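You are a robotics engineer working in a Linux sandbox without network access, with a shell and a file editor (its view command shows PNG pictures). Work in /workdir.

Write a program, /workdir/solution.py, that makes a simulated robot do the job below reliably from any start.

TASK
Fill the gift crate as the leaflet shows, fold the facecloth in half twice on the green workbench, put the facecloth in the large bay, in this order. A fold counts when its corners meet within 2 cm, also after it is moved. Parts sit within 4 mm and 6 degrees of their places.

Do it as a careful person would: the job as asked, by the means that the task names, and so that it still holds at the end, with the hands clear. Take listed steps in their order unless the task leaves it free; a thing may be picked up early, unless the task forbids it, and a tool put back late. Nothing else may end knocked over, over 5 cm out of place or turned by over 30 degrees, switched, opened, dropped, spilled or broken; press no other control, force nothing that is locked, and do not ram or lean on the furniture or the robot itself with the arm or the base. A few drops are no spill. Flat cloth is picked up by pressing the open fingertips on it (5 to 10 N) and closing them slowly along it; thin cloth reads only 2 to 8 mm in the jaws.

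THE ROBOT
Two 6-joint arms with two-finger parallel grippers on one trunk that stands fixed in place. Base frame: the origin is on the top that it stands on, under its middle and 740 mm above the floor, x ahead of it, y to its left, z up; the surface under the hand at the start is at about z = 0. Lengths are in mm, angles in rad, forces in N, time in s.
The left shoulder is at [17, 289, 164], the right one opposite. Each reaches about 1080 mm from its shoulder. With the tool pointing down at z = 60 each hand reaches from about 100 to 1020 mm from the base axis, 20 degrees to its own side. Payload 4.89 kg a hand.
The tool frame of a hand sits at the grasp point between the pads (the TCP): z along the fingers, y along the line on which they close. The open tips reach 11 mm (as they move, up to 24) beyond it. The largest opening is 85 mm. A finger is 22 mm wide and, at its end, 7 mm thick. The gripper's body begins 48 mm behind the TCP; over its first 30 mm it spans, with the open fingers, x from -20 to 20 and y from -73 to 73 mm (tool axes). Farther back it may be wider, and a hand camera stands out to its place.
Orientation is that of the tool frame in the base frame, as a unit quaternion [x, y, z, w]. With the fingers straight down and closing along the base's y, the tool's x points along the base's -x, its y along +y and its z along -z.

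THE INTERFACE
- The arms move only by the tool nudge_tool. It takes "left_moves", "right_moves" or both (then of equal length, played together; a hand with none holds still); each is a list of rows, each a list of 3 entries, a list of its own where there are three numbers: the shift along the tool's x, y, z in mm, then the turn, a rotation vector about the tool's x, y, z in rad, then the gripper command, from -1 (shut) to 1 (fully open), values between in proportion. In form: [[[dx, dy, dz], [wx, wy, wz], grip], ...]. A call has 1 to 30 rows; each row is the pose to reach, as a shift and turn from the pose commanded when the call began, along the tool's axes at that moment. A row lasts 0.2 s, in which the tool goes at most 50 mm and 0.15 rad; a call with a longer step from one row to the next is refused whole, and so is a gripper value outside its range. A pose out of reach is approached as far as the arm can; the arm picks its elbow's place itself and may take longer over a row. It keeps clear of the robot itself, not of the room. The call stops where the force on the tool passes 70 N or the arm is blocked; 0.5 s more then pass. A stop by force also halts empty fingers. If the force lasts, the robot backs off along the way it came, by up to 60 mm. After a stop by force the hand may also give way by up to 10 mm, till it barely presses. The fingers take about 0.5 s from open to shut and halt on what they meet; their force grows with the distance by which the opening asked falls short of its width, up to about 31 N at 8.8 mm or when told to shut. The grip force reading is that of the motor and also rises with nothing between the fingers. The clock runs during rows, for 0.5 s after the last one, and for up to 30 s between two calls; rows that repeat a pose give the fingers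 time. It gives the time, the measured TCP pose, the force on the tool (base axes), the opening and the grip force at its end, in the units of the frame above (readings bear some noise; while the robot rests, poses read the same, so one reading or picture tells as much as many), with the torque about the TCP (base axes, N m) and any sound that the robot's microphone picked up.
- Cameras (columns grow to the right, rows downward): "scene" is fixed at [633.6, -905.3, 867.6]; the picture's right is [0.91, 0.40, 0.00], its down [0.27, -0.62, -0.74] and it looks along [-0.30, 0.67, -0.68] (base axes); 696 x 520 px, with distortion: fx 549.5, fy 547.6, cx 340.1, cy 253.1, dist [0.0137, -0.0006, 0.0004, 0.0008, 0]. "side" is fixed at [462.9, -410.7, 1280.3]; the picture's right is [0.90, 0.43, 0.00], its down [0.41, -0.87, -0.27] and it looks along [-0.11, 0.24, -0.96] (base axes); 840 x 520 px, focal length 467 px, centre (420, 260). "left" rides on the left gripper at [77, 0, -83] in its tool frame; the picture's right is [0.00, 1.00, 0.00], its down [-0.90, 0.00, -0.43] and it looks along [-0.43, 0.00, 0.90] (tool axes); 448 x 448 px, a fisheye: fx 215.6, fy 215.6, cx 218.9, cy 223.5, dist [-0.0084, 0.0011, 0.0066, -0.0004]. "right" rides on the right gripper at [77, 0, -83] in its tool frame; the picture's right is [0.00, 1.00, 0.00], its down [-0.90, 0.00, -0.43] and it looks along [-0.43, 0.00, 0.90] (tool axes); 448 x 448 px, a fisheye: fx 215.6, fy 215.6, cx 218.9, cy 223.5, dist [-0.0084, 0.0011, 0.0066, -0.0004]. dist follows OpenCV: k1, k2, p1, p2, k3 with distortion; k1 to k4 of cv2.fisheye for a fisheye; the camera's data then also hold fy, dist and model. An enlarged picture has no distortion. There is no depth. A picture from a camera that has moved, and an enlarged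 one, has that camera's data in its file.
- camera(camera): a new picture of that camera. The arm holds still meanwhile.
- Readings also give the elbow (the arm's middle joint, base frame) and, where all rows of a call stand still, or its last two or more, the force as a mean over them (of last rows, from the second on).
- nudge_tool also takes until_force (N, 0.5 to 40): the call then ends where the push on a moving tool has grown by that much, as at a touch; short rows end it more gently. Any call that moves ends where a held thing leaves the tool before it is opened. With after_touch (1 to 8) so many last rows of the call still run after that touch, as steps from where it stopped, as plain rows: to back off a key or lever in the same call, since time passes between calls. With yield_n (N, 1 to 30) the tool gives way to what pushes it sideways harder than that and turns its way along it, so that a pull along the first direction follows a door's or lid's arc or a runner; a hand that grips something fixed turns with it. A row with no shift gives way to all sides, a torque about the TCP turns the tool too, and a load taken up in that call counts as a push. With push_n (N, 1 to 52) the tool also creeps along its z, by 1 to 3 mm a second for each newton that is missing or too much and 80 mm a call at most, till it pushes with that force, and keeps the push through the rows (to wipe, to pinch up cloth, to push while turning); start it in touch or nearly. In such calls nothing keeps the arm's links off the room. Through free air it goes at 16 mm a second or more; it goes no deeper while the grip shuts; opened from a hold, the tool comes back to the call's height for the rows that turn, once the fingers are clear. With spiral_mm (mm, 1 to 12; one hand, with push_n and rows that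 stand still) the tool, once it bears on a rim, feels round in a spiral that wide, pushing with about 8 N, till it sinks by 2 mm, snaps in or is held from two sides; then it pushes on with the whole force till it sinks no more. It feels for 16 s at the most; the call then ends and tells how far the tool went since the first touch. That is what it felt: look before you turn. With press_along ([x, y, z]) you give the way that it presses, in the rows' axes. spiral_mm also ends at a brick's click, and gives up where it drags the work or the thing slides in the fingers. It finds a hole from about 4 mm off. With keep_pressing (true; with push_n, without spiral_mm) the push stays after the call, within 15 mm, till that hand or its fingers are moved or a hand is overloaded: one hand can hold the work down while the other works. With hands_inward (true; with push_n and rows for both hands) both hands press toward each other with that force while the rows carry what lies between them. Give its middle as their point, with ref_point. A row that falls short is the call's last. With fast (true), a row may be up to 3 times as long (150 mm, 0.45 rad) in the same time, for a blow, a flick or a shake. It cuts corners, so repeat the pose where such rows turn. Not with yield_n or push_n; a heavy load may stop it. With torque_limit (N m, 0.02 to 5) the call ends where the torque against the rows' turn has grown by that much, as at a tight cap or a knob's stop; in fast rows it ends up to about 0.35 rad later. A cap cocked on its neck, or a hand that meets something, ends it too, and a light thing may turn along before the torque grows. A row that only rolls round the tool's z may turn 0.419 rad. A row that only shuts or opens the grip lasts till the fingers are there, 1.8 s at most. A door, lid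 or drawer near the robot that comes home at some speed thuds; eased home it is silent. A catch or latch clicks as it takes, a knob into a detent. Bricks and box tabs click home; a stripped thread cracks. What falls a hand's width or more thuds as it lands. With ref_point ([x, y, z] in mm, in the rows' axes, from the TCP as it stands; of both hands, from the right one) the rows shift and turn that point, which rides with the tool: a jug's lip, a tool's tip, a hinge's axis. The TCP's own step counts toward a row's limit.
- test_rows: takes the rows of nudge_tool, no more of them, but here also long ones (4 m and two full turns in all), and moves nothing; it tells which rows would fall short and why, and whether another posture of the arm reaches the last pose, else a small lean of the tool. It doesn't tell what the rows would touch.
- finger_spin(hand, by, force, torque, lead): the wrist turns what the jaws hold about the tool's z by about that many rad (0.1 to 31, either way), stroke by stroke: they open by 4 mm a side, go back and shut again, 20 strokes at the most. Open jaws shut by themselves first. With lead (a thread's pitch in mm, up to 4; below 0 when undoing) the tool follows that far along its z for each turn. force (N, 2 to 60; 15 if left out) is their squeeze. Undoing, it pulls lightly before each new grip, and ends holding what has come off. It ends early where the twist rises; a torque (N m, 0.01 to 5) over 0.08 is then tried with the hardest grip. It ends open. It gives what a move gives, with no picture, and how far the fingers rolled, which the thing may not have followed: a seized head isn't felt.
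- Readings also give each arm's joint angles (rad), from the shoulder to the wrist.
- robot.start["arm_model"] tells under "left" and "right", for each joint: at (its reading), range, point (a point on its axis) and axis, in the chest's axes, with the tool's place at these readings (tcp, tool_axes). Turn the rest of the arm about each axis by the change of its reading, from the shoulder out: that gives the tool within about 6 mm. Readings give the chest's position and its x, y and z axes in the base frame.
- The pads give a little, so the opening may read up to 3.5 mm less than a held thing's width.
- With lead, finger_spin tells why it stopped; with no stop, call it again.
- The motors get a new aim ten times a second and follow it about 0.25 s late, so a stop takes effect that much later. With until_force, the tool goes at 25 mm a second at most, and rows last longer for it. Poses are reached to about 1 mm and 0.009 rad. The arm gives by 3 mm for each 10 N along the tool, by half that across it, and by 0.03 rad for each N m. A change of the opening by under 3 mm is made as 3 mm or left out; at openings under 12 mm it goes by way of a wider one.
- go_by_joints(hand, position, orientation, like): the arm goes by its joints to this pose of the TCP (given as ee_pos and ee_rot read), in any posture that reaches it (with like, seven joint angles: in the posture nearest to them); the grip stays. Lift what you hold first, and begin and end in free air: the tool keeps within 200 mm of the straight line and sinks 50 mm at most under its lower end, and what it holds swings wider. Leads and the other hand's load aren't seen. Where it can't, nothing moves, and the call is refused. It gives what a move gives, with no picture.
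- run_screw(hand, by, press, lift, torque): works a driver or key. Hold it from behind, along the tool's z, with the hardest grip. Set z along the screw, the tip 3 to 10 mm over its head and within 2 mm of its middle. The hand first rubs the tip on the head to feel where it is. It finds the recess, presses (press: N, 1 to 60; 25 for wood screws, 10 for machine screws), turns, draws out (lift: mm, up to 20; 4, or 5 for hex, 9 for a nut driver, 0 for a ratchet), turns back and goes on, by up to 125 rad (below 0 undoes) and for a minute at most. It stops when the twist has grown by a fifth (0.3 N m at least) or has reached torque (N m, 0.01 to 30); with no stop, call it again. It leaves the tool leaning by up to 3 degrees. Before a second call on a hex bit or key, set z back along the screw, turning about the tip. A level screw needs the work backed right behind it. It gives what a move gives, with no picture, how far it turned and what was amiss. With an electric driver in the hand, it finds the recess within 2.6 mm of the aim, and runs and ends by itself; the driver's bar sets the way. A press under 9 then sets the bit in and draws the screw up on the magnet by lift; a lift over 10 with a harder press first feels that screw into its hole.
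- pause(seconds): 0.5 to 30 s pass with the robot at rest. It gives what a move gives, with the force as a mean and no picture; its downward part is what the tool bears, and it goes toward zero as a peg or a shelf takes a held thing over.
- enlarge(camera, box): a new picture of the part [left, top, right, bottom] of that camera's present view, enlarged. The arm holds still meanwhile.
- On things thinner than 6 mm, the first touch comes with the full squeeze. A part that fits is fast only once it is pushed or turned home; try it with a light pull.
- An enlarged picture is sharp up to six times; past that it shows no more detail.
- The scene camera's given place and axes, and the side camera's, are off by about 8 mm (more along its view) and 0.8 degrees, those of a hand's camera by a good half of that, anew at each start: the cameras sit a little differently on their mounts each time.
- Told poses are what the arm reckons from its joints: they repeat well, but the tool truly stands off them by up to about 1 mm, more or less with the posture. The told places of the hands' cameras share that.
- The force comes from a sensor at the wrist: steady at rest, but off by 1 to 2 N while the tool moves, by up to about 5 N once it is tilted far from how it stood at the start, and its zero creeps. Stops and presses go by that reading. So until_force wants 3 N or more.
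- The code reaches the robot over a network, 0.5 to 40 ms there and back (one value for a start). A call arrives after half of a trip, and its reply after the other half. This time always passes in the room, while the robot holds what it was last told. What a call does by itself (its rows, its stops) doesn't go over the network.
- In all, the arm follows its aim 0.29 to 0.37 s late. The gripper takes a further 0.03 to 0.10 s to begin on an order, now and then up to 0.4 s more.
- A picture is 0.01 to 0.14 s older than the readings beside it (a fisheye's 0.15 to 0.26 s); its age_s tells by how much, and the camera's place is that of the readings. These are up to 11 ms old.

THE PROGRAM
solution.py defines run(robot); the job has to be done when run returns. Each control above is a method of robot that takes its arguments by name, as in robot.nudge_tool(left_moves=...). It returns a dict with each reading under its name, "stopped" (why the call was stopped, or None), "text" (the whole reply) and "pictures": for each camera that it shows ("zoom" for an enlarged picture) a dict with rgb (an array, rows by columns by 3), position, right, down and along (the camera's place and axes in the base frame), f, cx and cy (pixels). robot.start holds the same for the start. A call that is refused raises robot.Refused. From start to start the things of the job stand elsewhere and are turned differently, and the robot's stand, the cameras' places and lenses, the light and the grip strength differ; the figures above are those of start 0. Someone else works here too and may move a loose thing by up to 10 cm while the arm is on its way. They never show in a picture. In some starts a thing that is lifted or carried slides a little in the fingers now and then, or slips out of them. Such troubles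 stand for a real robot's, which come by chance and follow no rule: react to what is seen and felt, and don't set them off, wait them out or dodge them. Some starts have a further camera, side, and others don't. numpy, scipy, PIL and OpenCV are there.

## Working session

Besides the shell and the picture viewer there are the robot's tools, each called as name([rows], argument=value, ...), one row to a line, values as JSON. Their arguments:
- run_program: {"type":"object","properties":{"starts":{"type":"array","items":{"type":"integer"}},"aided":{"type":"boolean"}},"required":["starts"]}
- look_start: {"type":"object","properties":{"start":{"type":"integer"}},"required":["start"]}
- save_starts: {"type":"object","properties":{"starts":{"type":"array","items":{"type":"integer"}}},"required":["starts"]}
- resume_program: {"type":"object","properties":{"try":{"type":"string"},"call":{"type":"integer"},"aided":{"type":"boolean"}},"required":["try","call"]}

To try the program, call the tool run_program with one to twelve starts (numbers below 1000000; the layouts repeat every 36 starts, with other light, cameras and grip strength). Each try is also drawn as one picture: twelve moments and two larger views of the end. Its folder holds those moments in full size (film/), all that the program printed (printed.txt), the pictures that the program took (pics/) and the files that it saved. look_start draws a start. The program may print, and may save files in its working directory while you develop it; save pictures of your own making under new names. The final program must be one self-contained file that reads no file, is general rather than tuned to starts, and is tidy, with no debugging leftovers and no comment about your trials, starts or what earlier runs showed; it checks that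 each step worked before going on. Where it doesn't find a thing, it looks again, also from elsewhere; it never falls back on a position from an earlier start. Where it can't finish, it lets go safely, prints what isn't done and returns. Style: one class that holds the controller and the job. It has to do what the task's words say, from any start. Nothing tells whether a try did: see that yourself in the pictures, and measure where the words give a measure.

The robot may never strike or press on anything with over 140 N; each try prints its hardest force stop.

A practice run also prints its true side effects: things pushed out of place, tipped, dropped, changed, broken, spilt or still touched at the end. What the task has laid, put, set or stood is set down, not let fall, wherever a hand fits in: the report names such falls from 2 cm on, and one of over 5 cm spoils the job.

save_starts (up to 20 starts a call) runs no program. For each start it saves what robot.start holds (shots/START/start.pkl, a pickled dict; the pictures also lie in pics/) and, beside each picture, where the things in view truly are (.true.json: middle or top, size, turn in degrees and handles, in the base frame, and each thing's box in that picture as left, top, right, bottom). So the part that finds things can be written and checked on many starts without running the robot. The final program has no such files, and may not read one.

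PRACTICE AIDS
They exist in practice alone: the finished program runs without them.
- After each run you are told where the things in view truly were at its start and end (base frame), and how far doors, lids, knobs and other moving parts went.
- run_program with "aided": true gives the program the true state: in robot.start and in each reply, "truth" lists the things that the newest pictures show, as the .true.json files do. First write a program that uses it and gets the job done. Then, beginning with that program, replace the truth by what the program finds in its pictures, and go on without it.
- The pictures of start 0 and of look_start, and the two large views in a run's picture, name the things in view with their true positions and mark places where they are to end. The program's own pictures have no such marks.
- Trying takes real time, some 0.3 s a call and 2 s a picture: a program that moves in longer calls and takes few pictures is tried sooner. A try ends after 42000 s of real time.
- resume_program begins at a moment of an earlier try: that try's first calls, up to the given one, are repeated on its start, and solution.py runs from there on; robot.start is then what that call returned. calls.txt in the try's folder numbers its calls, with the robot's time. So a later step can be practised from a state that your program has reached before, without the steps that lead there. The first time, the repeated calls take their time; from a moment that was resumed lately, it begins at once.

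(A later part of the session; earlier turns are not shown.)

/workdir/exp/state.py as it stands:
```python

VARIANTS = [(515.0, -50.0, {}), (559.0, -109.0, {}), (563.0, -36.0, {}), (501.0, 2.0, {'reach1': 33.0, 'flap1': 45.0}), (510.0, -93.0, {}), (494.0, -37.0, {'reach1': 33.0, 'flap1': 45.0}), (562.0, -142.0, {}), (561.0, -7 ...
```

```bash
cd /workdir; sed -n 205,402p parts/40_cloth.py
```

```text
            courses = (self.course(hand, stations, lean, flip) for lean in (0.0, 0.15, -0.15, 0.3, -0.3, 0.45, -0.45, 0.6, -0.6) for flip in (0, 1))
            options.insert(0, list(filter(None, courses)))
            if not options[0]:
                return
        for choice in sorted(itertools.product(*options), key=lambda choice: sum(course["lean"]**2 for course in choice)):
            if len(choice) < 2 or all(self.spheres_apart(*arms) > 26.0 for arms in zip(choice[0]["arms"], choice[1]["arms"])):
                yield [{course["hand"]: course["poses"][number] for course in choice} for number in range(len(stations))]

    def station_room(self, places):
        """The room of both arms at a station, with the leans that suit best."""
        options = []
        for hand, (place, along, tilt) in places.items():
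            poses = {lean: self.pinch_pose(hand, place, along, self.lean_to(along, lean), tilt) for lean in (0.0, 0.2, 0.45)}
            options.append([(self.clearance(hand, pose, PINCH_GAP), lean, self.arm_spheres(hand, pose, PINCH_GAP)) for lean, pose in poses.items()])
        return max(min(left[0], right[0], self.spheres_apart(left[2], right[2]) - 25.0) - 10.0 * (left[1] + right[1])
                   if min(left[0], right[0]) > -50.0 else -100.0 for left, right in itertools.product(*options))

    def bench_free(self, line, depth):
        """How much bare bench lies around cloth of this depth that is laid ahead of a line."""
        others = np.r_[self.obstacles["crate"][::3], self.obstacles["leaflet"][:29], self.obstacles["leaflet"][28:260:29], self.rings([(0.0, 110.0)]) + self.base("left")]
        half, axes, middle = np.array([CLOTH_SIDE / 2, depth / 2]), self.turn(UP * line[2]), self.by_edge(line, 0.0, depth / 2)
        return min(self.bench_room(middle + self.patch(0.0, *half) @ axes.T), (np.abs((others - middle) @ axes)[:, :2] - half).max(axis=1).min())

    def lane_station(self, lane, width, along, height):
        """Both hands across a lane, the right one near its edge."""
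        return self.station({"left": width, "right": -0.0}, self.moved_edge(lane, along, PINCH_ASIDE, np.pi / 2), 0.0, height)

    def choose_lane(self):
        """The line on the left of the crate beside which the cloth can lie flat with the most room for both arms."""
        options = []
        for x, angle in itertools.product(np.arange(380.0, 560.0, 20.0), (0.0, -0.2, -0.4, -0.6, -0.8)):
            lanes = [np.array([x, self.things["crate"]["place"][1] + y, angle]) for y in np.arange(130.0, 340.0, 5.0)]
            for lane in [lane for lane in lanes if self.bench_free(lane, CLOTH_SIDE) > 15.0][:7:3]:
                room = min(self.bench_free(lane, CLOTH_SIDE) - 10.0, 25.0)
                for along, height in ((135.0, 0.0), (-115.0, 0.0), (175.0, 280.0), (-115.0, 90.0)):
                    room = min(room, self.station_room(self.lane_station(lane, CLOTH_SIDE - 2 * PINCH_ASIDE, along, height))) if room > -15.0 else room
                options.append((room - np.linalg.norm(lane[:2] - self.base("right")[:2]) / 40.0, lane))
        if not options:
            raise RuntimeError("there is no room on the bench to fold the facecloth")
        return max(options, key=lambda option: option[0])[1]

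    def strip_fits(self, hem):
        """Whether the hands can finish the first fold and make the second with the lower hem on this line."""
        return any(self.second_folds(self.ahead_of(self.moved_edge(hem, -5.0), CLOTH_SIDE + 11.0, 143.0), 11.0)) and bool(self.plan_lead(self.return_path(hem)))

    def strip_lines(self):
        """Lines on the left of the crate along which the hems can lie after the first fold, the roomiest first."""
        options = []
        for x, angle in itertools.product(np.arange(320.0, 520.0, 20.0), (0.0, -0.2, -0.4, -0.6, -0.8)):
            lines = [np.array([x, self.things["crate"]["place"][1] + y, angle]) for y in np.arange(130.0, 340.0, 5.0)]
            for line in [line for line in lines if self.bench_free(line, CLOTH_SIDE / 2) > 26.0][:7:3]:
                stations = [self.station({"left": 50.0, "right": -50.0}, self.moved_edge(line, along, CLOTH_SIDE / 4, np.pi / 2), 0.0, height, P["tilt2"])
                            for along, height in ((CLOTH_SIDE / 2 - 11.0, 0.0), (-CLOTH_SIDE / 2, 50.0))]
                room = min(self.station_room(places) for places in stations + self.return_path(line)[-2:-1])
                options.append((min(room, 40.0) - np.linalg.norm(line[:2] - self.base("right")[:2]) / 40.0, line))
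        for _, line in sorted(options, key=lambda option: -option[0])[:16]:
            if all(self.strip_fits(self.moved_edge(line, *off)) for off in ((0.0, -8.0), (-10.0, 0.0), (10.0, 0.0), (0.0, 8.0))):
                yield line

    def lead(self, stances, step=22.0):
        paths = {hand: [self.pose(hand)] for hand in stances[0]}
        for stance, (hand, path) in itertools.product(stances, paths.items()):
            path.append(self.near(stance[hand], path[-1]))
        if not self.drive({hand: path[1:] for hand, path in paths.items()}, step=step):
            raise RuntimeError(f"the arms were stopped: {self.now['stopped']}")

    def carry(self, stances, step=22.0):
        self.lead(stances, step)
        if any(self.opening(hand) < 1.0 for hand in stances[0]):
            raise RuntimeError("the fingers do not hold the facecloth")

    def moved(self, stance, shift):
        return {hand: self.shifted(pose, shift) for hand, pose in stance.items()}

    def come_over(self, high, gap):
        for hand in high:
            self.travel(hand, high[hand], gap=gap)

    def touch(self, low):
        """Bring the open fingertips down on the cloth."""
        self.lead([self.moved(low, UP * 30.0)], 30.0)
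        for hand, pose in low.items():
            self.move(hand, self.near(self.shifted(pose, -UP * 12.0), self.pose(hand)), step=4.0, until_force=4.0)

    def work_jaws(self, hands, gap, still, **options):
        """Open or shut the fingers slowly; the finger on one side stays where it is."""
        moves, first = {hand + "_moves": [] for hand in hands}, dict(self.gap)
        for share, hand in itertools.product(np.arange(-3, 13) / 8, hands):
            self.gap[hand] = first[hand] + (gap - first[hand]) * float(np.clip(share - 0.125, 0.0, 1.0))
            shift = np.sign(self.tool(hand)[1][:, 1] @ still) * (first[hand] - gap) / 2
            moves[hand + "_moves"].append(self.row(hand, (0.0, np.clip(share, 0.0, 1.0) * shift, 0.0)))
        if self.call("nudge_tool", **moves, **options)["stopped"]:
            self.set_gap(hands, gap, rows=2)

    def release_path(self, line, ahead, height, way=1.0):
        """Stops that set a held edge down at a place before a line, and then sweep the flap that was in the fingers onward."""
        return [(line, ahead + way * onward, height + rise) for onward, rise in ((0.0, 0.0), (14.0, 1.0), (26.0, 14.0), (28.0, 85.0))]

    def lay_down(self, stances):
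        """Go through stances that end with those of a release path, and let the cloth go on the way."""
        self.carry(stances[:-3], 12.0)
        self.set_gap(list(stances[0]), RELEASE_GAP, rows=3)
        self.lead(stances[-3:], 12.0)

    def spread_path(self, width, shorter=0.0):
        """Stations that hang the cloth over the far end of the lane and draw it down along that."""
        length = CLOTH_SIDE - PINCH_INSET - PINCH_GAP / 2
        path = ((shorter - 25.0, length + 50.0), (shorter - 20.0, length + 8.0), (0.42 * length + shorter / 2, 0.8 * length), (0.75 * length, 0.52 * length),
                (length - 12.0, 55.0), (length + 10.0, 25.0), (length + 30.0, 50.0), (length + 30.0, 110.0))
        return [self.lane_station(self.lane, width, CLOTH_SIDE / 2 + 6.0 - along, height) for along, height in path]

    def spread_plans(self, outline):
        """Plans to lift the cloth by what seems an edge and to hang it over the lane, from where it can be drawn down."""
        wide = CLOTH_SIDE - 2 * PINCH_ASIDE
        for first, second in self.neighbours(outline)[:5]:
            places = (self.pinch_place(first, 1), self.pinch_place(second, -1))
            width, sense = np.linalg.norm(places[0][0] - places[1][0]), int(np.copysign(1, (places[1][0] - places[0][0]) @ self.heading(self.lane[2] + np.pi / 2)))
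            grips = dict(zip(HANDS[::-sense], places))
            start = [{hand: (grips[hand][0] + UP * height, grips[hand][1], np.zeros(2)) for hand in HANDS} for height in (0.0, 90.0)]
            for along, shorter in ((0.0, 0.0), (70.0, 50.0)) if self.plan_lead(start) else ():
                hanging = [self.lane_station(self.lane, apart, along, wide + 30.0) for apart in (width, wide)]
                stances = self.plan_lead(start + hanging + self.spread_path(wide, shorter))
                if stances:
                    yield {"stances": stances, "along": along, "width": width}
                    break

    def spread(self, outline):
        """Lift the cloth by what seems an edge, pull that straight and draw the cloth down in the lane."""
        plan = self.begin_lead(self.spread_plans(outline), PINCH_GAP)
        self.touch(plan["stances"][0])
        self.set_gap(HANDS, 0.0, rows=5, push_n=7.0)
        self.carry(plan["stances"][1:2])
        self.carry(plan["stances"][2:3])
        across, pose, wide = self.heading(self.lane[2] + np.pi / 2), self.pose("left"), CLOTH_SIDE - 2 * PINCH_ASIDE
        self.move("left", self.shifted(pose, (wide + 45.0 - plan["width"]) * across), step=5.0, until_force=4.0)
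        width = plan["width"] + (self.pose("left") - pose)[:3] @ across - 6.0
        hanging = [self.lane_station(self.lane, width, plan["along"], wide + 30.0)]
        plans = (self.plan_lead(hanging + self.spread_path(width, shorter), holding=True) for shorter in (0.0, 30.0, 60.0, 100.0))
        stances = next((stances for stances in plans if stances and self.in_reach(stances)), None)
        if stances is None:
            raise RuntimeError("the hands cannot draw the facecloth down")
        self.lead(stances[:-2])
        self.set_gap(HANDS, PINCH_GAP, rows=2)
        self.lead(stances[-2:])
        self.cloth = self.by_edge(self.lane, 0.0, CLOTH_SIDE / 2)

    def tug_plans(self, outline, outward):
        """Plans for the left hand to take a tip of the cloth, the farthest out in a direction first, and to draw it across the lane."""
        for tip in sorted(self.cloth_tips(outline), key=lambda tip: -tip["point"] @ outward):
            inward = self.unit(tip["sides"][1] + tip["sides"][-1])
            start = np.r_[tip["point"][:2], self.bearing(inward) - np.pi / 2]
            for beyond in (140.0, 70.0):
                end = np.r_[(self.by_edge(self.lane, 0.0, CLOTH_SIDE / 2) + beyond * inward)[:2], start[2]]
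                path = [(start, 14.0, 0.0), (start, 14.0, 90.0), (start, 60.0, 110.0), (self.blend(start, end, 0.6), 0.0, 170.0), *self.release_path(end, 0.0, 25.0)]
                for stances in itertools.islice(self.steady_leads([self.station({"left": 0.0}, *stop) for stop in path]), 1):
                    yield {"stances": stances, "inward": inward}

    def tug(self, outline, outward):
        """Peel the top layer up at a tip and draw it over the rest, which opens a fold and brings the cloth into the lane."""
        plan = self.begin_lead(self.tug_plans(outline, outward), PINCH_GAP)
        self.touch(plan["stances"][0])
        self.work_jaws(["left"], 0.0, plan["inward"], push_n=6.0)
        self.carry(plan["stances"][2:4], 18.0)
        self.lay_down(plan["stances"][4:])
        self.cloth = self.by_edge(self.lane, 0.0, CLOTH_SIDE / 2)

    def let_cloth_go(self):
        """Set the cloth down on the bare bench, wherever the hands have got to with it, and take them off it."""
        poses = {hand: self.pose(hand) for hand in HANDS if self.gap[hand] == 0.0}
        if poses:
            way = self.by_edge(self.lane, 0.0, CLOTH_SIDE / 2) - np.mean(list(poses.values()), axis=0)[:3]
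            for share in (0.0, 0.3, 0.6, 1.0):
                low = {hand: self.at(pose[:3] + share * way, 55.0, pose[5]) for hand, pose in poses.items()}
                if all(self.clearance(hand, pose) > 10.0 for hand, pose in low.items()):
                    break
            self.drive({hand: [self.at(low[hand], max(pose[2], 120.0), pose[5], pose[3:5]), low[hand]] for hand, pose in poses.items()}, step=22.0)
            self.set_gap(list(poses), PINCH_GAP, rows=2)
        for hand in HANDS:
            if self.pose(hand)[2] < 130.0:
                self.move(hand, self.at(self.pose(hand), 150.0, self.pose(hand)[5]), step=25.0)

    def corner_near(self, view, guess, outward, level=4.0):
        """The outermost point of the cloth in a level direction, near a guess; None if no corner is seen there."""
        span = np.arange(-55.0, 56.0)
        points = guess + np.stack(np.broadcast_arrays(span[:, None], span[None, :], level), axis=-1)
        pink = ndimage.binary_opening(self.sample(self.shade(view, "pink"), self.project(view, points)) > 0.5, np.ones((3, 3)))
        if not 0.02 < pink.mean() < 0.75:
            return None
        corner = points[pink][np.argsort(points[pink] @ outward)[-8:]].mean(axis=0) * [1.0, 1.0, 0.0]
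        return corner if np.abs(corner - guess).max() < 50.0 and self.visible(view, corner + self.patch(0.0, 8.0, 8.0)).all() else None

    def see_ends(self, hands, ends, level, within):
        """The ends of an edge of the cloth, as these hands see them near where they are expected; one that is hidden goes by the other."""
        edge, shifts = self.edge(ends), []
        for hand, end, sign in zip(hands, ends, (-1.0, 1.0)):
            found = self.corner_near(self.look(hand, end, 60.0), end, self.by_edge(edge, sign, -1.0) - self.by_edge(edge), level)
            shifts.append(None if found is None or np.linalg.norm(found - end) > within else found - end)
        self.report("ends", ends, shifts)
```

```bash
cd /workdir; cat parts/10_motion.py
```

```text
    # ------------------------------------------------------------------ geometry

    @staticmethod
    def turn(vector):
        return Rotation.from_rotvec(vector).as_matrix()

    @staticmethod
    def unit(vector):
        vector = np.asarray(vector, float)
        return vector / max(np.linalg.norm(vector), 1e-9)

    @staticmethod
    def heading(angle):
        return np.array([np.cos(angle), np.sin(angle), 0.0])

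    @staticmethod
    def bearing(vector):
        return float(np.arctan2(vector[1], vector[0]))

    @staticmethod
    def wrap(angle, near=0.0, period=2 * np.pi):
        return near + (angle - near + period / 2) % period - period / 2

    @staticmethod
    def at(point, z=None, yaw=0.0, lean=(0.0, 0.0)):
        """A pose at this point, or over it at the height z."""
        return np.array([point[0], point[1], point[2] if z is None else z, lean[0], lean[1], yaw], float)

    @staticmethod
    def shifted(pose, shift):
        return np.asarray(pose, float) + np.r_[shift, 0.0, 0.0, 0.0]

    def near(self, pose, other):
        """The same pose with its yaw changed by whole turns to that of another."""
        return self.at(pose, None, self.wrap(pose[5], other[5]), pose[3:5])

    def lean_to(self, way, angle):
        """The lean that swings the fingertips towards a level direction."""
        return (np.cross(self.unit([way[0], way[1], 0.0]), UP) * angle)[:2]

    def axes(self, pose):
        return self.turn([pose[3], pose[4], 0.0]) @ self.turn([0.0, 0.0, pose[5]]) @ TOOL_DOWN

    def pose_of(self, hand, point, axes):
        """The pose with these tool axes, its yaw in the range that the wrist has there."""
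        swing = np.cross(-UP, axes[:, 2])
        lean = self.unit(swing) * np.arctan2(np.linalg.norm(swing), -axes[2, 2])
        yaw = self.bearing((self.turn(-lean) @ axes @ TOOL_DOWN)[:, 0])
        return self.unwound(hand, self.at(point, None, yaw, lean))

    # ------------------------------------------------------------------ the arms' shape

    @staticmethod
    def other(hand):
        return HANDS[1 - HANDS.index(hand)]

    @staticmethod
    def base(hand):
        return np.array([60.0, 420.0 if hand == "left" else -420.0, 164.0])

    def outward(self, hand, point):
        """The heading of the arm that holds its tool upright at this point."""
        way = np.asarray(point[:2]) - self.base(hand)[:2]
        aside = np.arcsin(134.0 / max(np.linalg.norm(way), 134.0))
        return self.bearing(way) + (aside if hand == "left" else -aside)

    def twist(self, hand, pose):
        """How far the wrist is rolled from the middle of its range, in the sense of the yaw."""
        axes = self.axes(pose)
        cross = np.cross(axes[:, 2], np.cross(UP, self.heading(self.outward(hand, pose[:3] - 242.0 * axes[:, 2]))))
        return -np.arctan2(cross @ axes[:, 1], -cross @ axes[:, 0])

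    def unwound(self, hand, pose):
        """The same pose with its yaw changed by whole turns into the range of the wrist."""
        twist = self.twist(hand, pose)
        return self.at(pose, None, self.wrap(pose[5] - twist, self.outward(hand, pose)) + twist, pose[3:5])

    def posture(self, hand, pose):
        """Joint angles and link capsules of the elbow-up arm at a pose; None if out of reach."""
        side = 1.0 if hand == "right" else -1.0
        axes, base = self.axes(pose), self.base(hand)
        wrist = pose[:3] - 242.0 * axes[:, 2]
        if np.linalg.norm((wrist - base)[:2]) < 150.0:
            return None
        heading = self.outward(hand, wrist)
        ahead = self.heading(heading)
        inward = side * np.cross(UP, ahead)
        cross = side * np.cross(axes[:, 2], inward)
        if np.linalg.norm(cross) < 0.25:
            return None
        cross = self.unit(cross)
        knuckle = wrist - 100.0 * cross
        forearm_end = knuckle - 127.0 * inward
        out, rise = (forearm_end - base) @ ahead, forearm_end[2] - base[2]
        span = np.hypot(out, rise)
        if not 170.0 < span < 795.0:
            return None
        shoulder_lean = np.arctan2(out, rise) - np.arccos((425.0**2 + span**2 - 392.0**2) / (850.0 * span))
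        elbow_bend = np.pi - np.arccos((425.0**2 + 392.0**2 - span**2) / (850.0 * 392.0))
        pitch = shoulder_lean + elbow_bend - np.arctan2(cross @ ahead, cross[2]) + np.pi / 2
        bend = np.arccos(np.clip(axes[:, 2] @ inward, -1.0, 1.0))
        roll = side * np.arctan2(cross @ axes[:, 1], -cross @ axes[:, 0])
        joints = np.array([side * heading, shoulder_lean, 0.0, elbow_bend, pitch, bend, roll])
        limits = np.array(self.start["arm_model"][hand]["range"])
        if np.any((joints < limits[:, 0] + 0.03)[[0, 1, 3, 4, 5, 6]] | (joints > limits[:, 1] - 0.03)[[0, 1, 3, 4, 5, 6]]):
            return None
        shoulder = base + 138.0 * inward
        elbow = shoulder + 425.0 * (np.sin(shoulder_lean) * ahead + np.cos(shoulder_lean) * UP)
        camera = pose[:3] + axes @ [80.0, 0.0, -98.0]
        links = [(shoulder, elbow, 59.0), (shoulder + 20.0 * inward, base, 62.0), (elbow + 9.0 * inward, elbow - 111.0 * inward, 57.0),
                 (elbow - 131.0 * inward, forearm_end, 41.0), (forearm_end - 20.0 * inward, knuckle + 5.0 * inward, 43.0),
                 (knuckle - 10.0 * cross, wrist + 10.0 * cross, 43.0), (wrist - 20.0 * axes[:, 2], pose[:3] - 115.0 * axes[:, 2], 42.0),
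                 (camera, pose[:3] - 125.0 * axes[:, 2], 26.0)]
        return {"joints": joints, "links": links}

    @staticmethod
    def tip_reach(gap):
        """How far the fingertips stand beyond the TCP."""
        return float(np.interp(gap, [0, 20, 43, 60, 75, 85], [24.0, 24.0, 22.0, 19.0, 15.0, 11.0]))

    def hand_boxes(self, gap):
        """The gripper as boxes (middle, half size) in the tool frame."""
        tip, half = self.tip_reach(gap), gap / 2
        boxes = [((0.0, 0.0, -70.0), (20.0, 62.0 + 0.13 * gap, 22.0))]
        for side in (-1.0, 1.0):
            boxes.append(((0.0, side * (half + 3.75), tip - 19.0), (11.0, 3.75, 19.0)))
            boxes.append(((0.0, side * (half + 10.0), tip - 38.0), (14.0, 10.0, 10.0)))
            boxes.append(((0.0, side * (half + 17.0), tip - 58.0), (19.0, 20.0, 10.0)))
        return boxes

    @staticmethod
    def link_distance(points, a, b):
        along = np.clip((points - a) @ (b - a) / ((b - a) @ (b - a)), 0.0, 1.0)
        return np.linalg.norm(points - a - along[:, None] * (b - a), axis=1)

    def arm_spheres(self, hand, pose, gap, fingers=True):
        """An arm with its gripper as spheres: rows of middle and radius."""
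        posture = self.posture(hand, pose)
        links = [(a, b, radius + (0.0 if number else 15.0)) for number, (a, b, radius) in enumerate(posture["links"] if posture else [])]
        spheres = [np.c_[np.linspace(a, b, 2 + int(np.linalg.norm(b - a) / 30)), np.full(2 + int(np.linalg.norm(b - a) / 30), radius)]
                   for a, b, radius in links]
        for y, z, radius in ((gap / 2, 10.0, 14.0), (gap / 2 + 8.0, -20.0, 18.0), (gap / 4 + 28.0, -55.0, 26.0), (20.0, -90.0, 34.0))[0 if fingers else 2:]:
            spheres.append(np.c_[pose[:3] + np.array([[0.0, y, z], [0.0, -y, z]]) @ self.axes(pose).T, [radius] * 2])
        return np.concatenate(spheres)

    @staticmethod
    def spheres_apart(first, second):
        return float((cdist(first[:, :3], second[:, :3]) - first[:, 3:] - second[:, 3]).min())

    def arms_apart(self, poses, gap=FULL_GAP, fingers=True):
        return self.spheres_apart(*(self.arm_spheres(hand, poses[hand], gap, fingers) for hand in HANDS))

    def clearance(self, hand, pose, gap=FULL_GAP, ignore=(), load=True, only_arm=False, spare=0.0):
        """The least distance of arm, gripper and load from the known things and the bench top; the arm may keep some to spare."""
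        posture = self.posture(hand, pose)
        if posture is None:
            return -1000.0
        axes = self.axes(pose)
        least = min(min(a[2], b[2]) - radius for a, b, radius in posture["links"])
        clouds = [cloud for name, cloud in self.obstacles.items() if name not in ignore]
        points = np.concatenate(clouds) if clouds else np.full((1, 3), 1e4)
        for number, (a, b, radius) in enumerate(posture["links"]):
            nearest = self.link_distance(points[points[:, 2] > min(a[2], b[2]) - radius - 100.0], a, b).min(initial=1e4)
            least = min(least, nearest - radius - (spare if number > 2 else 0.0))
        if only_arm:
            return float(least)
        local = (points[np.linalg.norm(points - pose[:3], axis=1) < 260.0] - pose[:3]) @ axes
        boxes = self.hand_boxes(gap)
        if load and self.held[hand]:
            corners = self.corners(self.held[hand])
            boxes.append(((corners.max(axis=0) + corners.min(axis=0)) / 2, np.ptp(corners, axis=0) / 2))
        for middle, half in boxes:
            beyond = np.abs(local - middle) - half
            apart = np.linalg.norm(np.maximum(beyond, 0.0), axis=1) + np.minimum(beyond.max(axis=1), 0.0)
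            least = min(least, apart.min(initial=1e4))
            if middle[2] < -25.0:
                least = min(least, pose[2] + axes[2] @ middle - np.abs(axes[2]) @ half)
        return float(least)

    def way_clearance(self, hand, path, gap, floor=-np.inf):
        """The least clearance along a path, from the things and from the other arm; it ends early under the floor."""
        other, least = self.other(hand), np.inf
        spheres = self.arm_spheres(other, self.pose(other), self.gap[other])
        for a, b in zip(path, path[1:]):
            for pose in np.linspace(a, b, 2 + int(np.linalg.norm((b - a) * [1, 1, 1, 200, 200, 100]) / 30))[1:]:
                apart = self.spheres_apart(self.arm_spheres(hand, pose, gap), spheres)
                least = min(least, self.clearance(hand, pose, gap), apart - 18.0)
                if least <= floor:
                    return least
        return least

    def ways(self, hand, here, goal):
        """Paths from one pose to another: up, across and down at first, then by ever other detours."""
        top = max(here[2], goal[2])
        for pull, rise in sorted(itertools.product((0.0, 70.0, 140.0, -80.0), (0.0, 30.0, 70.0, 130.0, 210.0, 300.0)),
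                                 key=lambda way: abs(way[0]) + way[1]):
            ends = [self.at(pose, min(top + rise, max(top, 480.0)), pose[5], pose[3:5]) for pose in (here, goal)]
            middle = (ends[0] + ends[1]) / 2
            middle = self.shifted(middle, pull * self.unit((self.base(hand) - middle[:3]) * [1, 1, 0]))
            if min(here[2], goal[2]) > 230.0 and not pull and not rise:
                yield [here, goal]
            yield [here, ends[0], middle, ends[1], goal]
        chance = np.random.default_rng(0)
        for spread in np.linspace(60.0, 220.0, 250):
            vias = [self.shifted(pose, chance.uniform(-spread, spread, 3) + 60.0 * UP) for pose in (here, goal)]
            yield [here, *(self.at(via, max(via[2], 160.0), via[5], via[3:5]) for via in vias), goal]

    def plan_way(self, hand, goal, gap):
        """The first of the ways that keeps clear, or else the clearest, and its clearance."""
        here, best = self.pose(hand), (-np.inf, [goal])
        wanted = min(28.0, self.clearance(hand, here, gap), self.way_clearance(hand, [goal, goal], gap)) - 4.0
        for number, path in enumerate(self.ways(hand, here, goal)):
            least = self.way_clearance(hand, path, gap, best[0] + 1.0)
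            if least > best[0] + 1.0:
                best = (least, [pose for before, pose in zip(path, path[1:]) if np.abs(pose - before).max() > 1e-6] or [goal])
            if best[0] >= wanted or (number >= 24 and best[0] > 12.0):
                break
        return best

    # ------------------------------------------------------------------ moving

    def call(self, name, **arguments):
        reply = getattr(self.robot, name)(**arguments)
        self.now.update(reply)
        return reply

    def tool(self, hand):
        """The measured place and axes of a tool."""
        return np.array(self.now[hand + "_ee_pos"], float), Rotation.from_quat(self.now[hand + "_ee_rot"]).as_matrix()

    def pose(self, hand):
        return self.pose_of(hand, *self.tool(hand))

    def opening(self, hand):
        return self.now[hand + "_finger_gap"]

    def row(self, hand, shift=(0.0, 0.0, 0.0), turn=(0.0, 0.0, 0.0)):
        return [[float(v) for v in shift], [float(v) for v in turn], float(2.0 * self.gap[hand] / FULL_GAP - 1.0)]

    def drive(self, paths, step=46.0, **options):
        """Lead one or both hands through equally many poses. True if they got to the end."""
        paths = {hand: [np.asarray(pose, float) for pose in path] for hand, path in paths.items()}
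        last = {hand: self.pose(hand) for hand in paths}
        for _ in range(40):
            last = {hand: self.near(self.pose(hand), last[hand]) for hand in paths}
            origin = {hand: self.tool(hand) for hand in paths}
            rows = {hand: [] for hand in paths}
            first = next(iter(paths))
            while paths[first] and len(rows[first]) < 30:
                ways = {hand: path[0] - last[hand] for hand, path in paths.items()}
                count = max(1, int(np.ceil(max(max(np.linalg.norm(way[:3]) / step,
                                                   (np.linalg.norm(way[3:5]) + abs(way[5])) / min(0.135, step / 110))
                                               for way in ways.values()))))
                for hand, (place, axes) in origin.items():
                    last[hand] = last[hand] + ways[hand] / count
                    turn = Rotation.from_matrix(axes.T @ self.axes(last[hand])).as_rotvec()
                    rows[hand].append(self.row(hand, axes.T @ (last[hand][:3] - place), turn))
                    if count == 1:
                        paths[hand].pop(0)
                if max(np.linalg.norm(made[-1][1]) for made in rows.values()) > 2.3:
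                    break
            if self.call("nudge_tool", **{hand + "_moves": made for hand, made in rows.items()}, **options)["stopped"]:
                return False
            if any(np.linalg.norm(self.tool(hand)[0] - last[hand][:3]) > 16.0 for hand in paths):
                self.now["stopped"] = "it cannot get there"
                return False
            if not paths[first]:
                return True
        return False

    def move(self, hand, *path, gap=None, **options):
        if gap is not None:
            self.gap[hand] = float(gap)
        return self.drive({hand: path}, **options)

    def set_gap(self, hands, gap, rows=1, **options):
        """Open or shut one or both grippers where they stand; more rows make it slower."""
        moves = {}
        for hand in [hands] if isinstance(hands, str) else hands:
            moves[hand + "_moves"] = []
            for between in np.linspace(self.gap[hand], gap, rows + 1)[1:]:
                self.gap[hand] = float(between)
                moves[hand + "_moves"].append(self.row(hand))
        return self.call("nudge_tool", **moves, **options)

    def go(self, hand, *path, **options):
        if not self.move(hand, *path, **options):
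            raise RuntimeError(f"the {hand} arm was stopped: {self.now['stopped']}")

    def go_exactly(self, hand, goal, **options):
        for _ in range(3):
            self.go(hand, goal, **options)
            if np.abs((self.pose(hand) - goal) * [1, 1, 0.5, 60, 60, 120]).max() < 0.15:
                break

    def travel(self, hand, goal, gap=None):
        """Go to a pose by a way that keeps clear of everything known; an empty other hand makes room."""
        goal = self.unwound(hand, goal)
        widest = max(self.gap[hand], gap or 0.0)
        least, path = self.plan_way(hand, goal, widest)
        if least < 10.0 and not self.held[self.other(hand)] and not self.parked(self.other(hand)) and not self.parked(hand, goal):
            self.park(self.other(hand))
            least, path = self.plan_way(hand, goal, widest)
        if least < -4.0:
            raise RuntimeError(f"no clear way for the {hand} arm")
        self.go(hand, *path, gap=gap, step=36.0 if self.held[hand] else 46.0)

    def home(self, hand):
        """A pose out of the way: as far to the arm's own side as the things there allow."""
        side = 1.0 if hand == "left" else -1.0
        poses = [self.at(self.base(hand) + 430.0 * self.heading(-side * angle), 420.0) for angle in (-0.1, 0.1, 0.3, 0.5, 0.7)]
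        return max(poses, key=lambda pose: min(self.clearance(hand, pose, only_arm=True), 35.0))

    def parked(self, hand, pose=None):
        return np.linalg.norm((self.pose(hand) if pose is None else pose)[:3] - self.home(hand)[:3]) < 30.0

    def park(self, hand):
        if not self.parked(hand):
            self.travel(hand, self.home(hand))

    def right_arms(self):
        """Bring an arm that stands in another posture into the one with the elbow up."""
        for hand in HANDS:
            posture = self.posture(hand, self.pose(hand))
            if posture is None or np.abs(posture["joints"] - self.now[hand + "_joint angles"]).max() > 0.4:
                self.call("go_by_joints", hand=hand, position=self.home(hand)[:3].tolist(), orientation=[0, 1, 0, 0],
                          like=self.posture(hand, self.home(hand))["joints"].tolist())
```

```bash
cd /workdir; sed -n 168,206p parts/40_cloth.py; cat parts/90_job.py; cat exp/debug.py; cat exp/c20.py; cat tools/build.sh
```

```text
        """Stances for a row of stations, with the hands turned as they hold the cloth or else so that they lean least; None if there are none."""
        plans = filter(None, (self.stances(stations, dict(zip(HANDS, flips))) for flips in itertools.product((0, 1), repeat=2)))
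        plans = [plan for plan in plans if not holding or all(abs(pose[5] - self.pose(hand)[5]) < 1.5 for hand, pose in plan[0].items())]
        return min(plans, default=None, key=lambda plan: sum(np.linalg.norm(pose[3:5]) for stance in plan for pose in stance.values()))

    def in_reach(self, stances):
        """Whether the robot itself finds that its hands can go through these stances from where they stand."""
        moves = {}
        for hand in stances[0]:
            place, axes = self.tool(hand)
            moves[hand + "_moves"] = [self.row(hand, axes.T @ (stance[hand][:3] - place), Rotation.from_matrix(axes.T @ self.axes(stance[hand])).as_rotvec())
                                      for stance in stances]
        try:
            return "every row is in reach" in self.robot.test_rows(**moves)["text"]
        except self.robot.Refused:
            return False

    def begin_lead(self, plans, gap):
        """Bring the open hands over the start of the first of these plans that the robot can follow, and give that plan."""
        for plan in itertools.islice(plans, 6):
            self.come_over(plan["stances"][1], gap)
            if self.in_reach(plan["stances"]):
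                return plan
        raise RuntimeError("the hands cannot take the facecloth where it lies")

    def course(self, hand, stations, lean, flip):
        """One hand's poses at a row of stations with one lean throughout, and its arm all along the way; None unless that is clear."""
        poses = [self.pinch_pose(hand, place, along, self.lean_to(along, lean), tilt, flip) for place, along, tilt in (places[hand] for places in stations)]
        way = poses[::-1] + [pose + share * (after - pose) for pose, after in zip(poses, poses[1:]) for share in (1 / 3, 2 / 3)]
        if np.abs(np.diff(poses, axis=0)[:, 5]).max() > np.pi or not all(self.cloth_room(hand, pose) > 4.0 for pose in way):
            return None
        return {"hand": hand, "lean": lean, "poses": poses, "arms": [self.arm_spheres(hand, pose, PINCH_GAP) for pose in way]}

    def steady_leads(self, stations):
        """Rows of stances for a row of stations in which each hand keeps its lean, the least leant first."""
        options = []
        for hand in list(stations[0])[::-1]:
            courses = (self.course(hand, stations, lean, flip) for lean in (0.0, 0.15, -0.15, 0.3, -0.3, 0.45, -0.45, 0.6, -0.6) for flip in (0, 1))
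            options.insert(0, list(filter(None, courses)))

    # ------------------------------------------------------------------ the job

    def prepare(self):
        """Set the cameras right and learn where everything is."""
        for hand in HANDS:
            self.balance(self.as_view(self.start["pictures"][hand], hand))
        self.right_arms()
        self.overview()
        self.calibrate("left")
        self.measure_leaflet("left")
        self.park("left")
        self.calibrate("right")

    def fill_crate(self):
        self.survey()
        home = self.things["leaflet"]["place"]
        self.make_room(self.loose())
        for step in STEPS:
            self.fill(step)
        shift = (home - self.things["leaflet"]["place"]) * [1.0, 1.0, 0.0]
        if np.linalg.norm(shift) > 20.0:
            self.slide_leaflet(shift)


import pickle, builtins, traceback, time, functools
_f = open('log.txt', 'w') if __name__ != 'solution' else None
def fmt(x):
    if isinstance(x, (np.ndarray, float, np.floating)): return np.round(x, 2).tolist()
    if isinstance(x, dict) and 'place' in x and 'kind' in x:
        return '%s@%s z%s yaw%.1f sup%.2f' % (x['kind'], np.round(x['place'], 1).tolist(), np.round(x['axes'][:, 2], 3).tolist(), np.degrees(np.arctan2(x['axes'][1, 0], x['axes'][0, 0])), x['support'])
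    if isinstance(x, (list, tuple)) and len(x) < 8: return [fmt(y) for y in x]
    if isinstance(x, (str, int, bool, type(None), np.bool_)): return x
    return '..'
def log(*a): builtins.print(*[fmt(x) for x in a], file=_f, flush=True)
def print(*a): log('PRINT', *[str(x) for x in a])
class Dbg(Job):
    def __init__(s, robot):
        s.n = 0; s.calls = 0; s.truth = robot.start.get('truth'); s.tag = ''; s.depth = 0; s.stack = []
        super().__init__(robot)
        pickle.dump(robot.start, open('start.pkl', 'wb'))
    @classmethod
    def resume(cls, robot):
        import base64, zlib
        _, STATE, par = min(STATES, key=lambda v: abs(v[0] - robot.start['time_s'])); P.update(par); log('PARAM', str(par))
        s = cls.__new__(cls); s.__dict__.update(pickle.loads(zlib.decompress(base64.b64decode(STATE))))
        s.robot = robot; s.n = 0; s.truth = robot.start.get('truth'); s.tag = ''; s.depth = 0; s.stack = []
        s.now.update(robot.start)
        return s
    def call(s, name, **a):
        r = super().call(name, **a); s.calls += 1
        if r.get('truth'): s.truth = r['truth']
        if r['stopped']: log('  ' * s.depth, 'STOP', s.calls, r['stopped'][r['stopped'].find(':') + 1:][:50], *[x for h in HANDS if h + '_moves' in a for x in (s.pose(h), r[h + '_force'])])
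        for l in r['text'].split('\n'):
            if 'reach' in l and name == 'nudge_tool': log('SHORT', s.calls, l[:260], s.pose('left'), s.pose('right'))
            if 'sound' in l or 'hear' in l or 'thud' in l: log('SOUND', s.calls, l)
        return r
    def th(s, name):
        T = (s.truth['things'] if isinstance(s.truth, dict) else s.truth) or []
        return [t for t in T if name in t['name']]
    def look(s, hand, points=None, margin=0.0):
        v = super().look(hand, points, margin); s.n += 1
        v['id'] = s.n
        pickle.dump(dict(v, truth=s.truth, mount=dict(s.mount), gain=dict(s.gain), call=s.calls, tag=s.tag or '/'.join(s.stack), things=dict(s.things), held={h: s.held[h] and dict(s.held[h]) for h in HANDS}, seated=list(s.seated), now={k: x for k, x in s.now.items() if k not in ('pictures', 'truth')}), open('v%03d.pkl' % s.n, 'wb'))
        return v
    def note(s, name, thing):
        if thing and not (s.stack and s.stack[-1] in ('make_room', 'slide_leaflet')):
            T = sorted(s.th(thing['kind']), key=lambda t: np.linalg.norm(np.array(t['centre']) - thing['place']))[:1]
            log('  ' * s.depth, 'note v%d' % s.n, name, thing, *['TRUE %s yaw %s tilt %s' % (t['centre'], t.get('yaw'), t.get('tilt')) for t in T])
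        super().note(name, thing)
    def note_carried(s, hand, thing):
        T = sorted(s.th(thing['kind']), key=lambda t: np.linalg.norm(np.array(t['centre']) - thing['place']))[:1]
        log('  ' * s.depth, 'carried v%d' % s.n, thing, 'moved', thing['place'] - s.carried(hand)['place'], 'gap', s.opening(hand), *['TRUE %s yaw %s tilt %s' % (t['centre'], t.get('yaw'), t.get('tilt')) for t in T])
        super().note_carried(hand, thing)
    def set_gap(s, hands, gap, rows=1, **o):
        r = super().set_gap(hands, gap, rows, **o)
        if gap > 0 and getattr(s, 'snaps', 0) and rows > 2: s.snap('open')
        if gap == 0: log('  ' * s.depth, 'shut', *[x for h in ([hands] if isinstance(hands, str) else hands) for x in (s.pose(h), s.opening(h), r[h + '_force'])])
        return r
    def show(s, h, *a): log(s.calls, s.now['time_s'], *a, h, s.pose(h), s.now[h + '_force'], s.opening(h), s.now[h + '_grip_force'])
    def save(s):
        pickle.dump({k: ({a: x for a, x in v.items() if a not in ('pictures', 'truth')} if k == 'now' else v) for k, v in s.__dict__.items() if k not in ('robot', 'start', 'n', 'calls', 'truth', 'tag', 'depth', 'stack')}, open('state%03d.pkl' % s.calls, 'wb'))
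def traced(name):
    f = getattr(Job, name)
    def g(s, *a, **k):
        log('  ' * s.depth + '>', name, 'call', s.calls, 't', s.now['time_s'], *a, *([s.pose(a[0]), s.now[a[0] + '_torque']] if name in ('lower', 'rub') else [])); s.depth += 1; s.stack.append(name)
        if s.depth == 1: s.save()
        try:
            r = f(s, *a, **k)
            if r is not None: log('  ' * s.depth + '=', r)
            return r
        finally: s.depth -= 1; s.stack.pop()
    setattr(Dbg, name, g)
for _n in 'overview calibrate measure_leaflet survey make_room slide_leaflet fill pick take hand_over seat lower rub withdraw in_place find_crate_again'.split():
    if hasattr(Job, _n): traced(_n)

class Cl(Dbg):
    k = 0
    def snap(s, tag, half=230):
        if not s.snaps: return
        c = np.mean([s.tool(h)[0] for h in HANDS if h == 'left' or not s.parked(h)], axis=0); c[2] = max(c[2] - 110, 20); half = s.half
        v = s.as_view(s.scene, 'scene'); p = s.project(v, c); r = half * v['f'][0] / np.linalg.norm(c - v['place'])
        box = [int(max(p[0] - r, 0)), int(max(p[1] - r, 0)), int(min(p[0] + r, 695)), int(min(p[1] + r, 519))]
        r = s.call('enlarge', camera='scene', box=box); s.k += 1
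        cv2.imwrite('snap%02d_%s.jpg' % (s.k, tag), np.asarray(r['pictures']['zoom']['rgb'])[:, :, ::-1]); s.cl('snap ' + tag)
    def cl(s, tag):
        for t in s.th('facecloth'): log('CLOTH', tag, 'v%d' % s.n, 'call', s.calls, 't', s.now['time_s'], str(np.array(t['own_corners']).astype(int).tolist()).replace(' ', ''), t['lies_open'], t['top_z'])
        for t in s.th('leaflet'):
            if getattr(s, 'leaf', t['centre']) != t['centre']: log('LEAFLET MOVED', s.leaf, t['centre'])
            s.leaf = t['centre']
    def lead(s, stances, step=22.0):
        super().lead(stances, step); log('  lead', s.calls, *[x for h in stances[0] for x in (s.pose(h), s.now[h + '_force'], s.opening(h))])
        if s.gap['left'] < 30: s.snap('lead')
    def work_jaws(s, hands, *a, **k):
        super().work_jaws(hands, *a, **k); log('  jaws', s.calls, *[x for h in hands for x in (s.pose(h), s.now[h + '_force'], s.opening(h))]); s.snap('jaws')
    def see_cloth(s, *a, **k):
        o = super().see_cloth(*a, **k); s.cl('see'); s.quad(o); s.save(); return o
    def report(s, *a): log('REPORT', *a); s.cl('report')
    snaps = False; half = 230
    def quad(s, o):
        Q, fill = s.rectangle(o); s.area = cv2.contourArea(o[:, :2].astype(np.float32)) / 9e4; s.filled = fill
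        log('RECT', Q[:, :2].round(), np.linalg.norm(Q - np.roll(Q, -1, 0), axis=1), fill, s.area); return Q
    def begin(s, robot):
        s.scene = dict(robot.start['pictures']['scene'], rgb=np.zeros((2, 2, 3), np.uint8))
        s.prepare(); s.seated = list(STEPS); s.note('crate', s.things['crate']); s.park('right'); s.lane = s.choose_lane(); s.strips = list(itertools.islice(s.strip_lines(), 3)); log('LANE', s.lane, s.strips)
    def spread(s, o): log('STAGE spread'); s.snaps = False; super().spread(o)
    def tug(s, o, w): log('STAGE tug'); s.snaps = True; s.half = 260; super().tug(o, w); s.snaps = False
    def first_fold(s, Q):
        log('STAGE fold1'); s.snaps = s.film > 1; s.half = 190
        s.lower = super().first_fold(Q); log('STAGE strip'); s.snaps = False; return s.lower
    def second_fold(s, Q, *a):
        log('STAGE fold2'); s.snaps = s.film; s.half = 130
        s.line = super().second_fold(Q, *a); log('STAGE packet'); s.snaps = False; return s.line
    def put_away(s, Q):
        s.half = 130; log('STAGE away'); s.snaps = s.film; super().put_away(Q); log('STAGE bay'); log('LINE', s.bearing(-s.things['crate']['axes'][:, 0])); s.snaps = False
    def begin_lead(s, plans, gap):
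        r = super().begin_lead(plans, gap)
        if 'line' in r: log('LINE', r['line'][2]); log('LEAN', *[np.linalg.norm(q[3:5]) for q in r['stances'][0].values()])
        return r
    def in_reach(s, st):
        r = super().in_reach(st)
        if not r: log('PRINT out of reach')
        return r
    def let_cloth_go(s):
        import sys; log('PRINT', str(sys.exc_info()[1])); super().let_cloth_go()
    def stand_by(s):
        if s.now['time_s'] > s.until: raise TimeoutError('time')
        s.park('right')
    until = 1e9; film = False
    def side_views(s, c, hem, tail, tag):
        for a, h, r in ((0.0, 110, 150), (0.5, 110, 150), (-0.5, 110, 150), (1.3, 130, 130), (0.8, 200, 20)):
            eyes = [c + (np.cos(a + b) * hem + np.sin(a + b) * tail) * r + UP * (h + u) for u in (0, 40) for b in (0, .15, -.15)]
            v = s.look_from('left', eyes, s.patch(c + UP * 12, 35, 35), 10.0)
            if v: log('SIDE', tag, s.n, v[0]['place'] - c)

class Ex(Cl):
    def snap(s, tag):
        if s.snaps:
            for h in HANDS[s.half < 150:]:
                p, A = s.tool(h)
                if p[2] > 62 and tag != 'end': return
                v = Job.look(s, h, [p + 10 * A[:, 2], p + 70 * A[:, 2]], 45.0); s.k += 1; cv2.imwrite('hand%02d_%s%s.jpg' % (s.k, h[0], tag), v['rgb'][:, :, ::-1])
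            s.cl('snap ' + tag)
def run(robot):
    s = Ex(robot); s.film = 2
    try:
        s.begin(robot); c = s.things['crate']['place']
        V = min(VARIANTS, key=lambda v: np.hypot(v[0] - c[0], v[1] - c[1])); P.update(V[2]); log('PARAM', str(V[2]))
        for k in range(6):
            s.stand_by(); o = s.see_cloth(); hem = s.free_hem(o)
            try:
                if hem is None: s.spread(o)
                else: s.first_fold(hem); break
            except RuntimeError: s.let_cloth_go()
        else: raise RuntimeError('no strip')
        s.stand_by(); o = s.see_cloth(level=8.0)
        line = s.second_fold(s.facing(o, -s.heading(s.edge(s.lower)[2] + np.pi / 2)), s.lower)
        s.stand_by(); o = s.see_cloth(level=15.0)
        Q = s.facing(o, s.heading(line[2] + np.pi / 2)); s.film = 0
        s.side_views(s.facing(o, -s.heading(line[2] + np.pi / 2))[1], -s.heading(s.edge(s.lower)[2] + np.pi / 2), -s.heading(line[2] + np.pi / 2), 'packet')
        s.put_away(Q); s.see_cloth(level=20.0)
    except Exception: log(traceback.format_exc())
    log('END', s.calls, s.now['time_s'])
#!/bin/bash
# build.sh [experiment [state]]  -> solution.py
cd /workdir
if [ -n "$1" ]; then cat $(ls parts/*.py | grep -v 99_run) exp/debug.py ${2:+exp/state.py} exp/$1.py > solution.py; else cat parts/*.py > solution.py; fi
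python3 -m py_compile solution.py && wc -l solution.py; date
```

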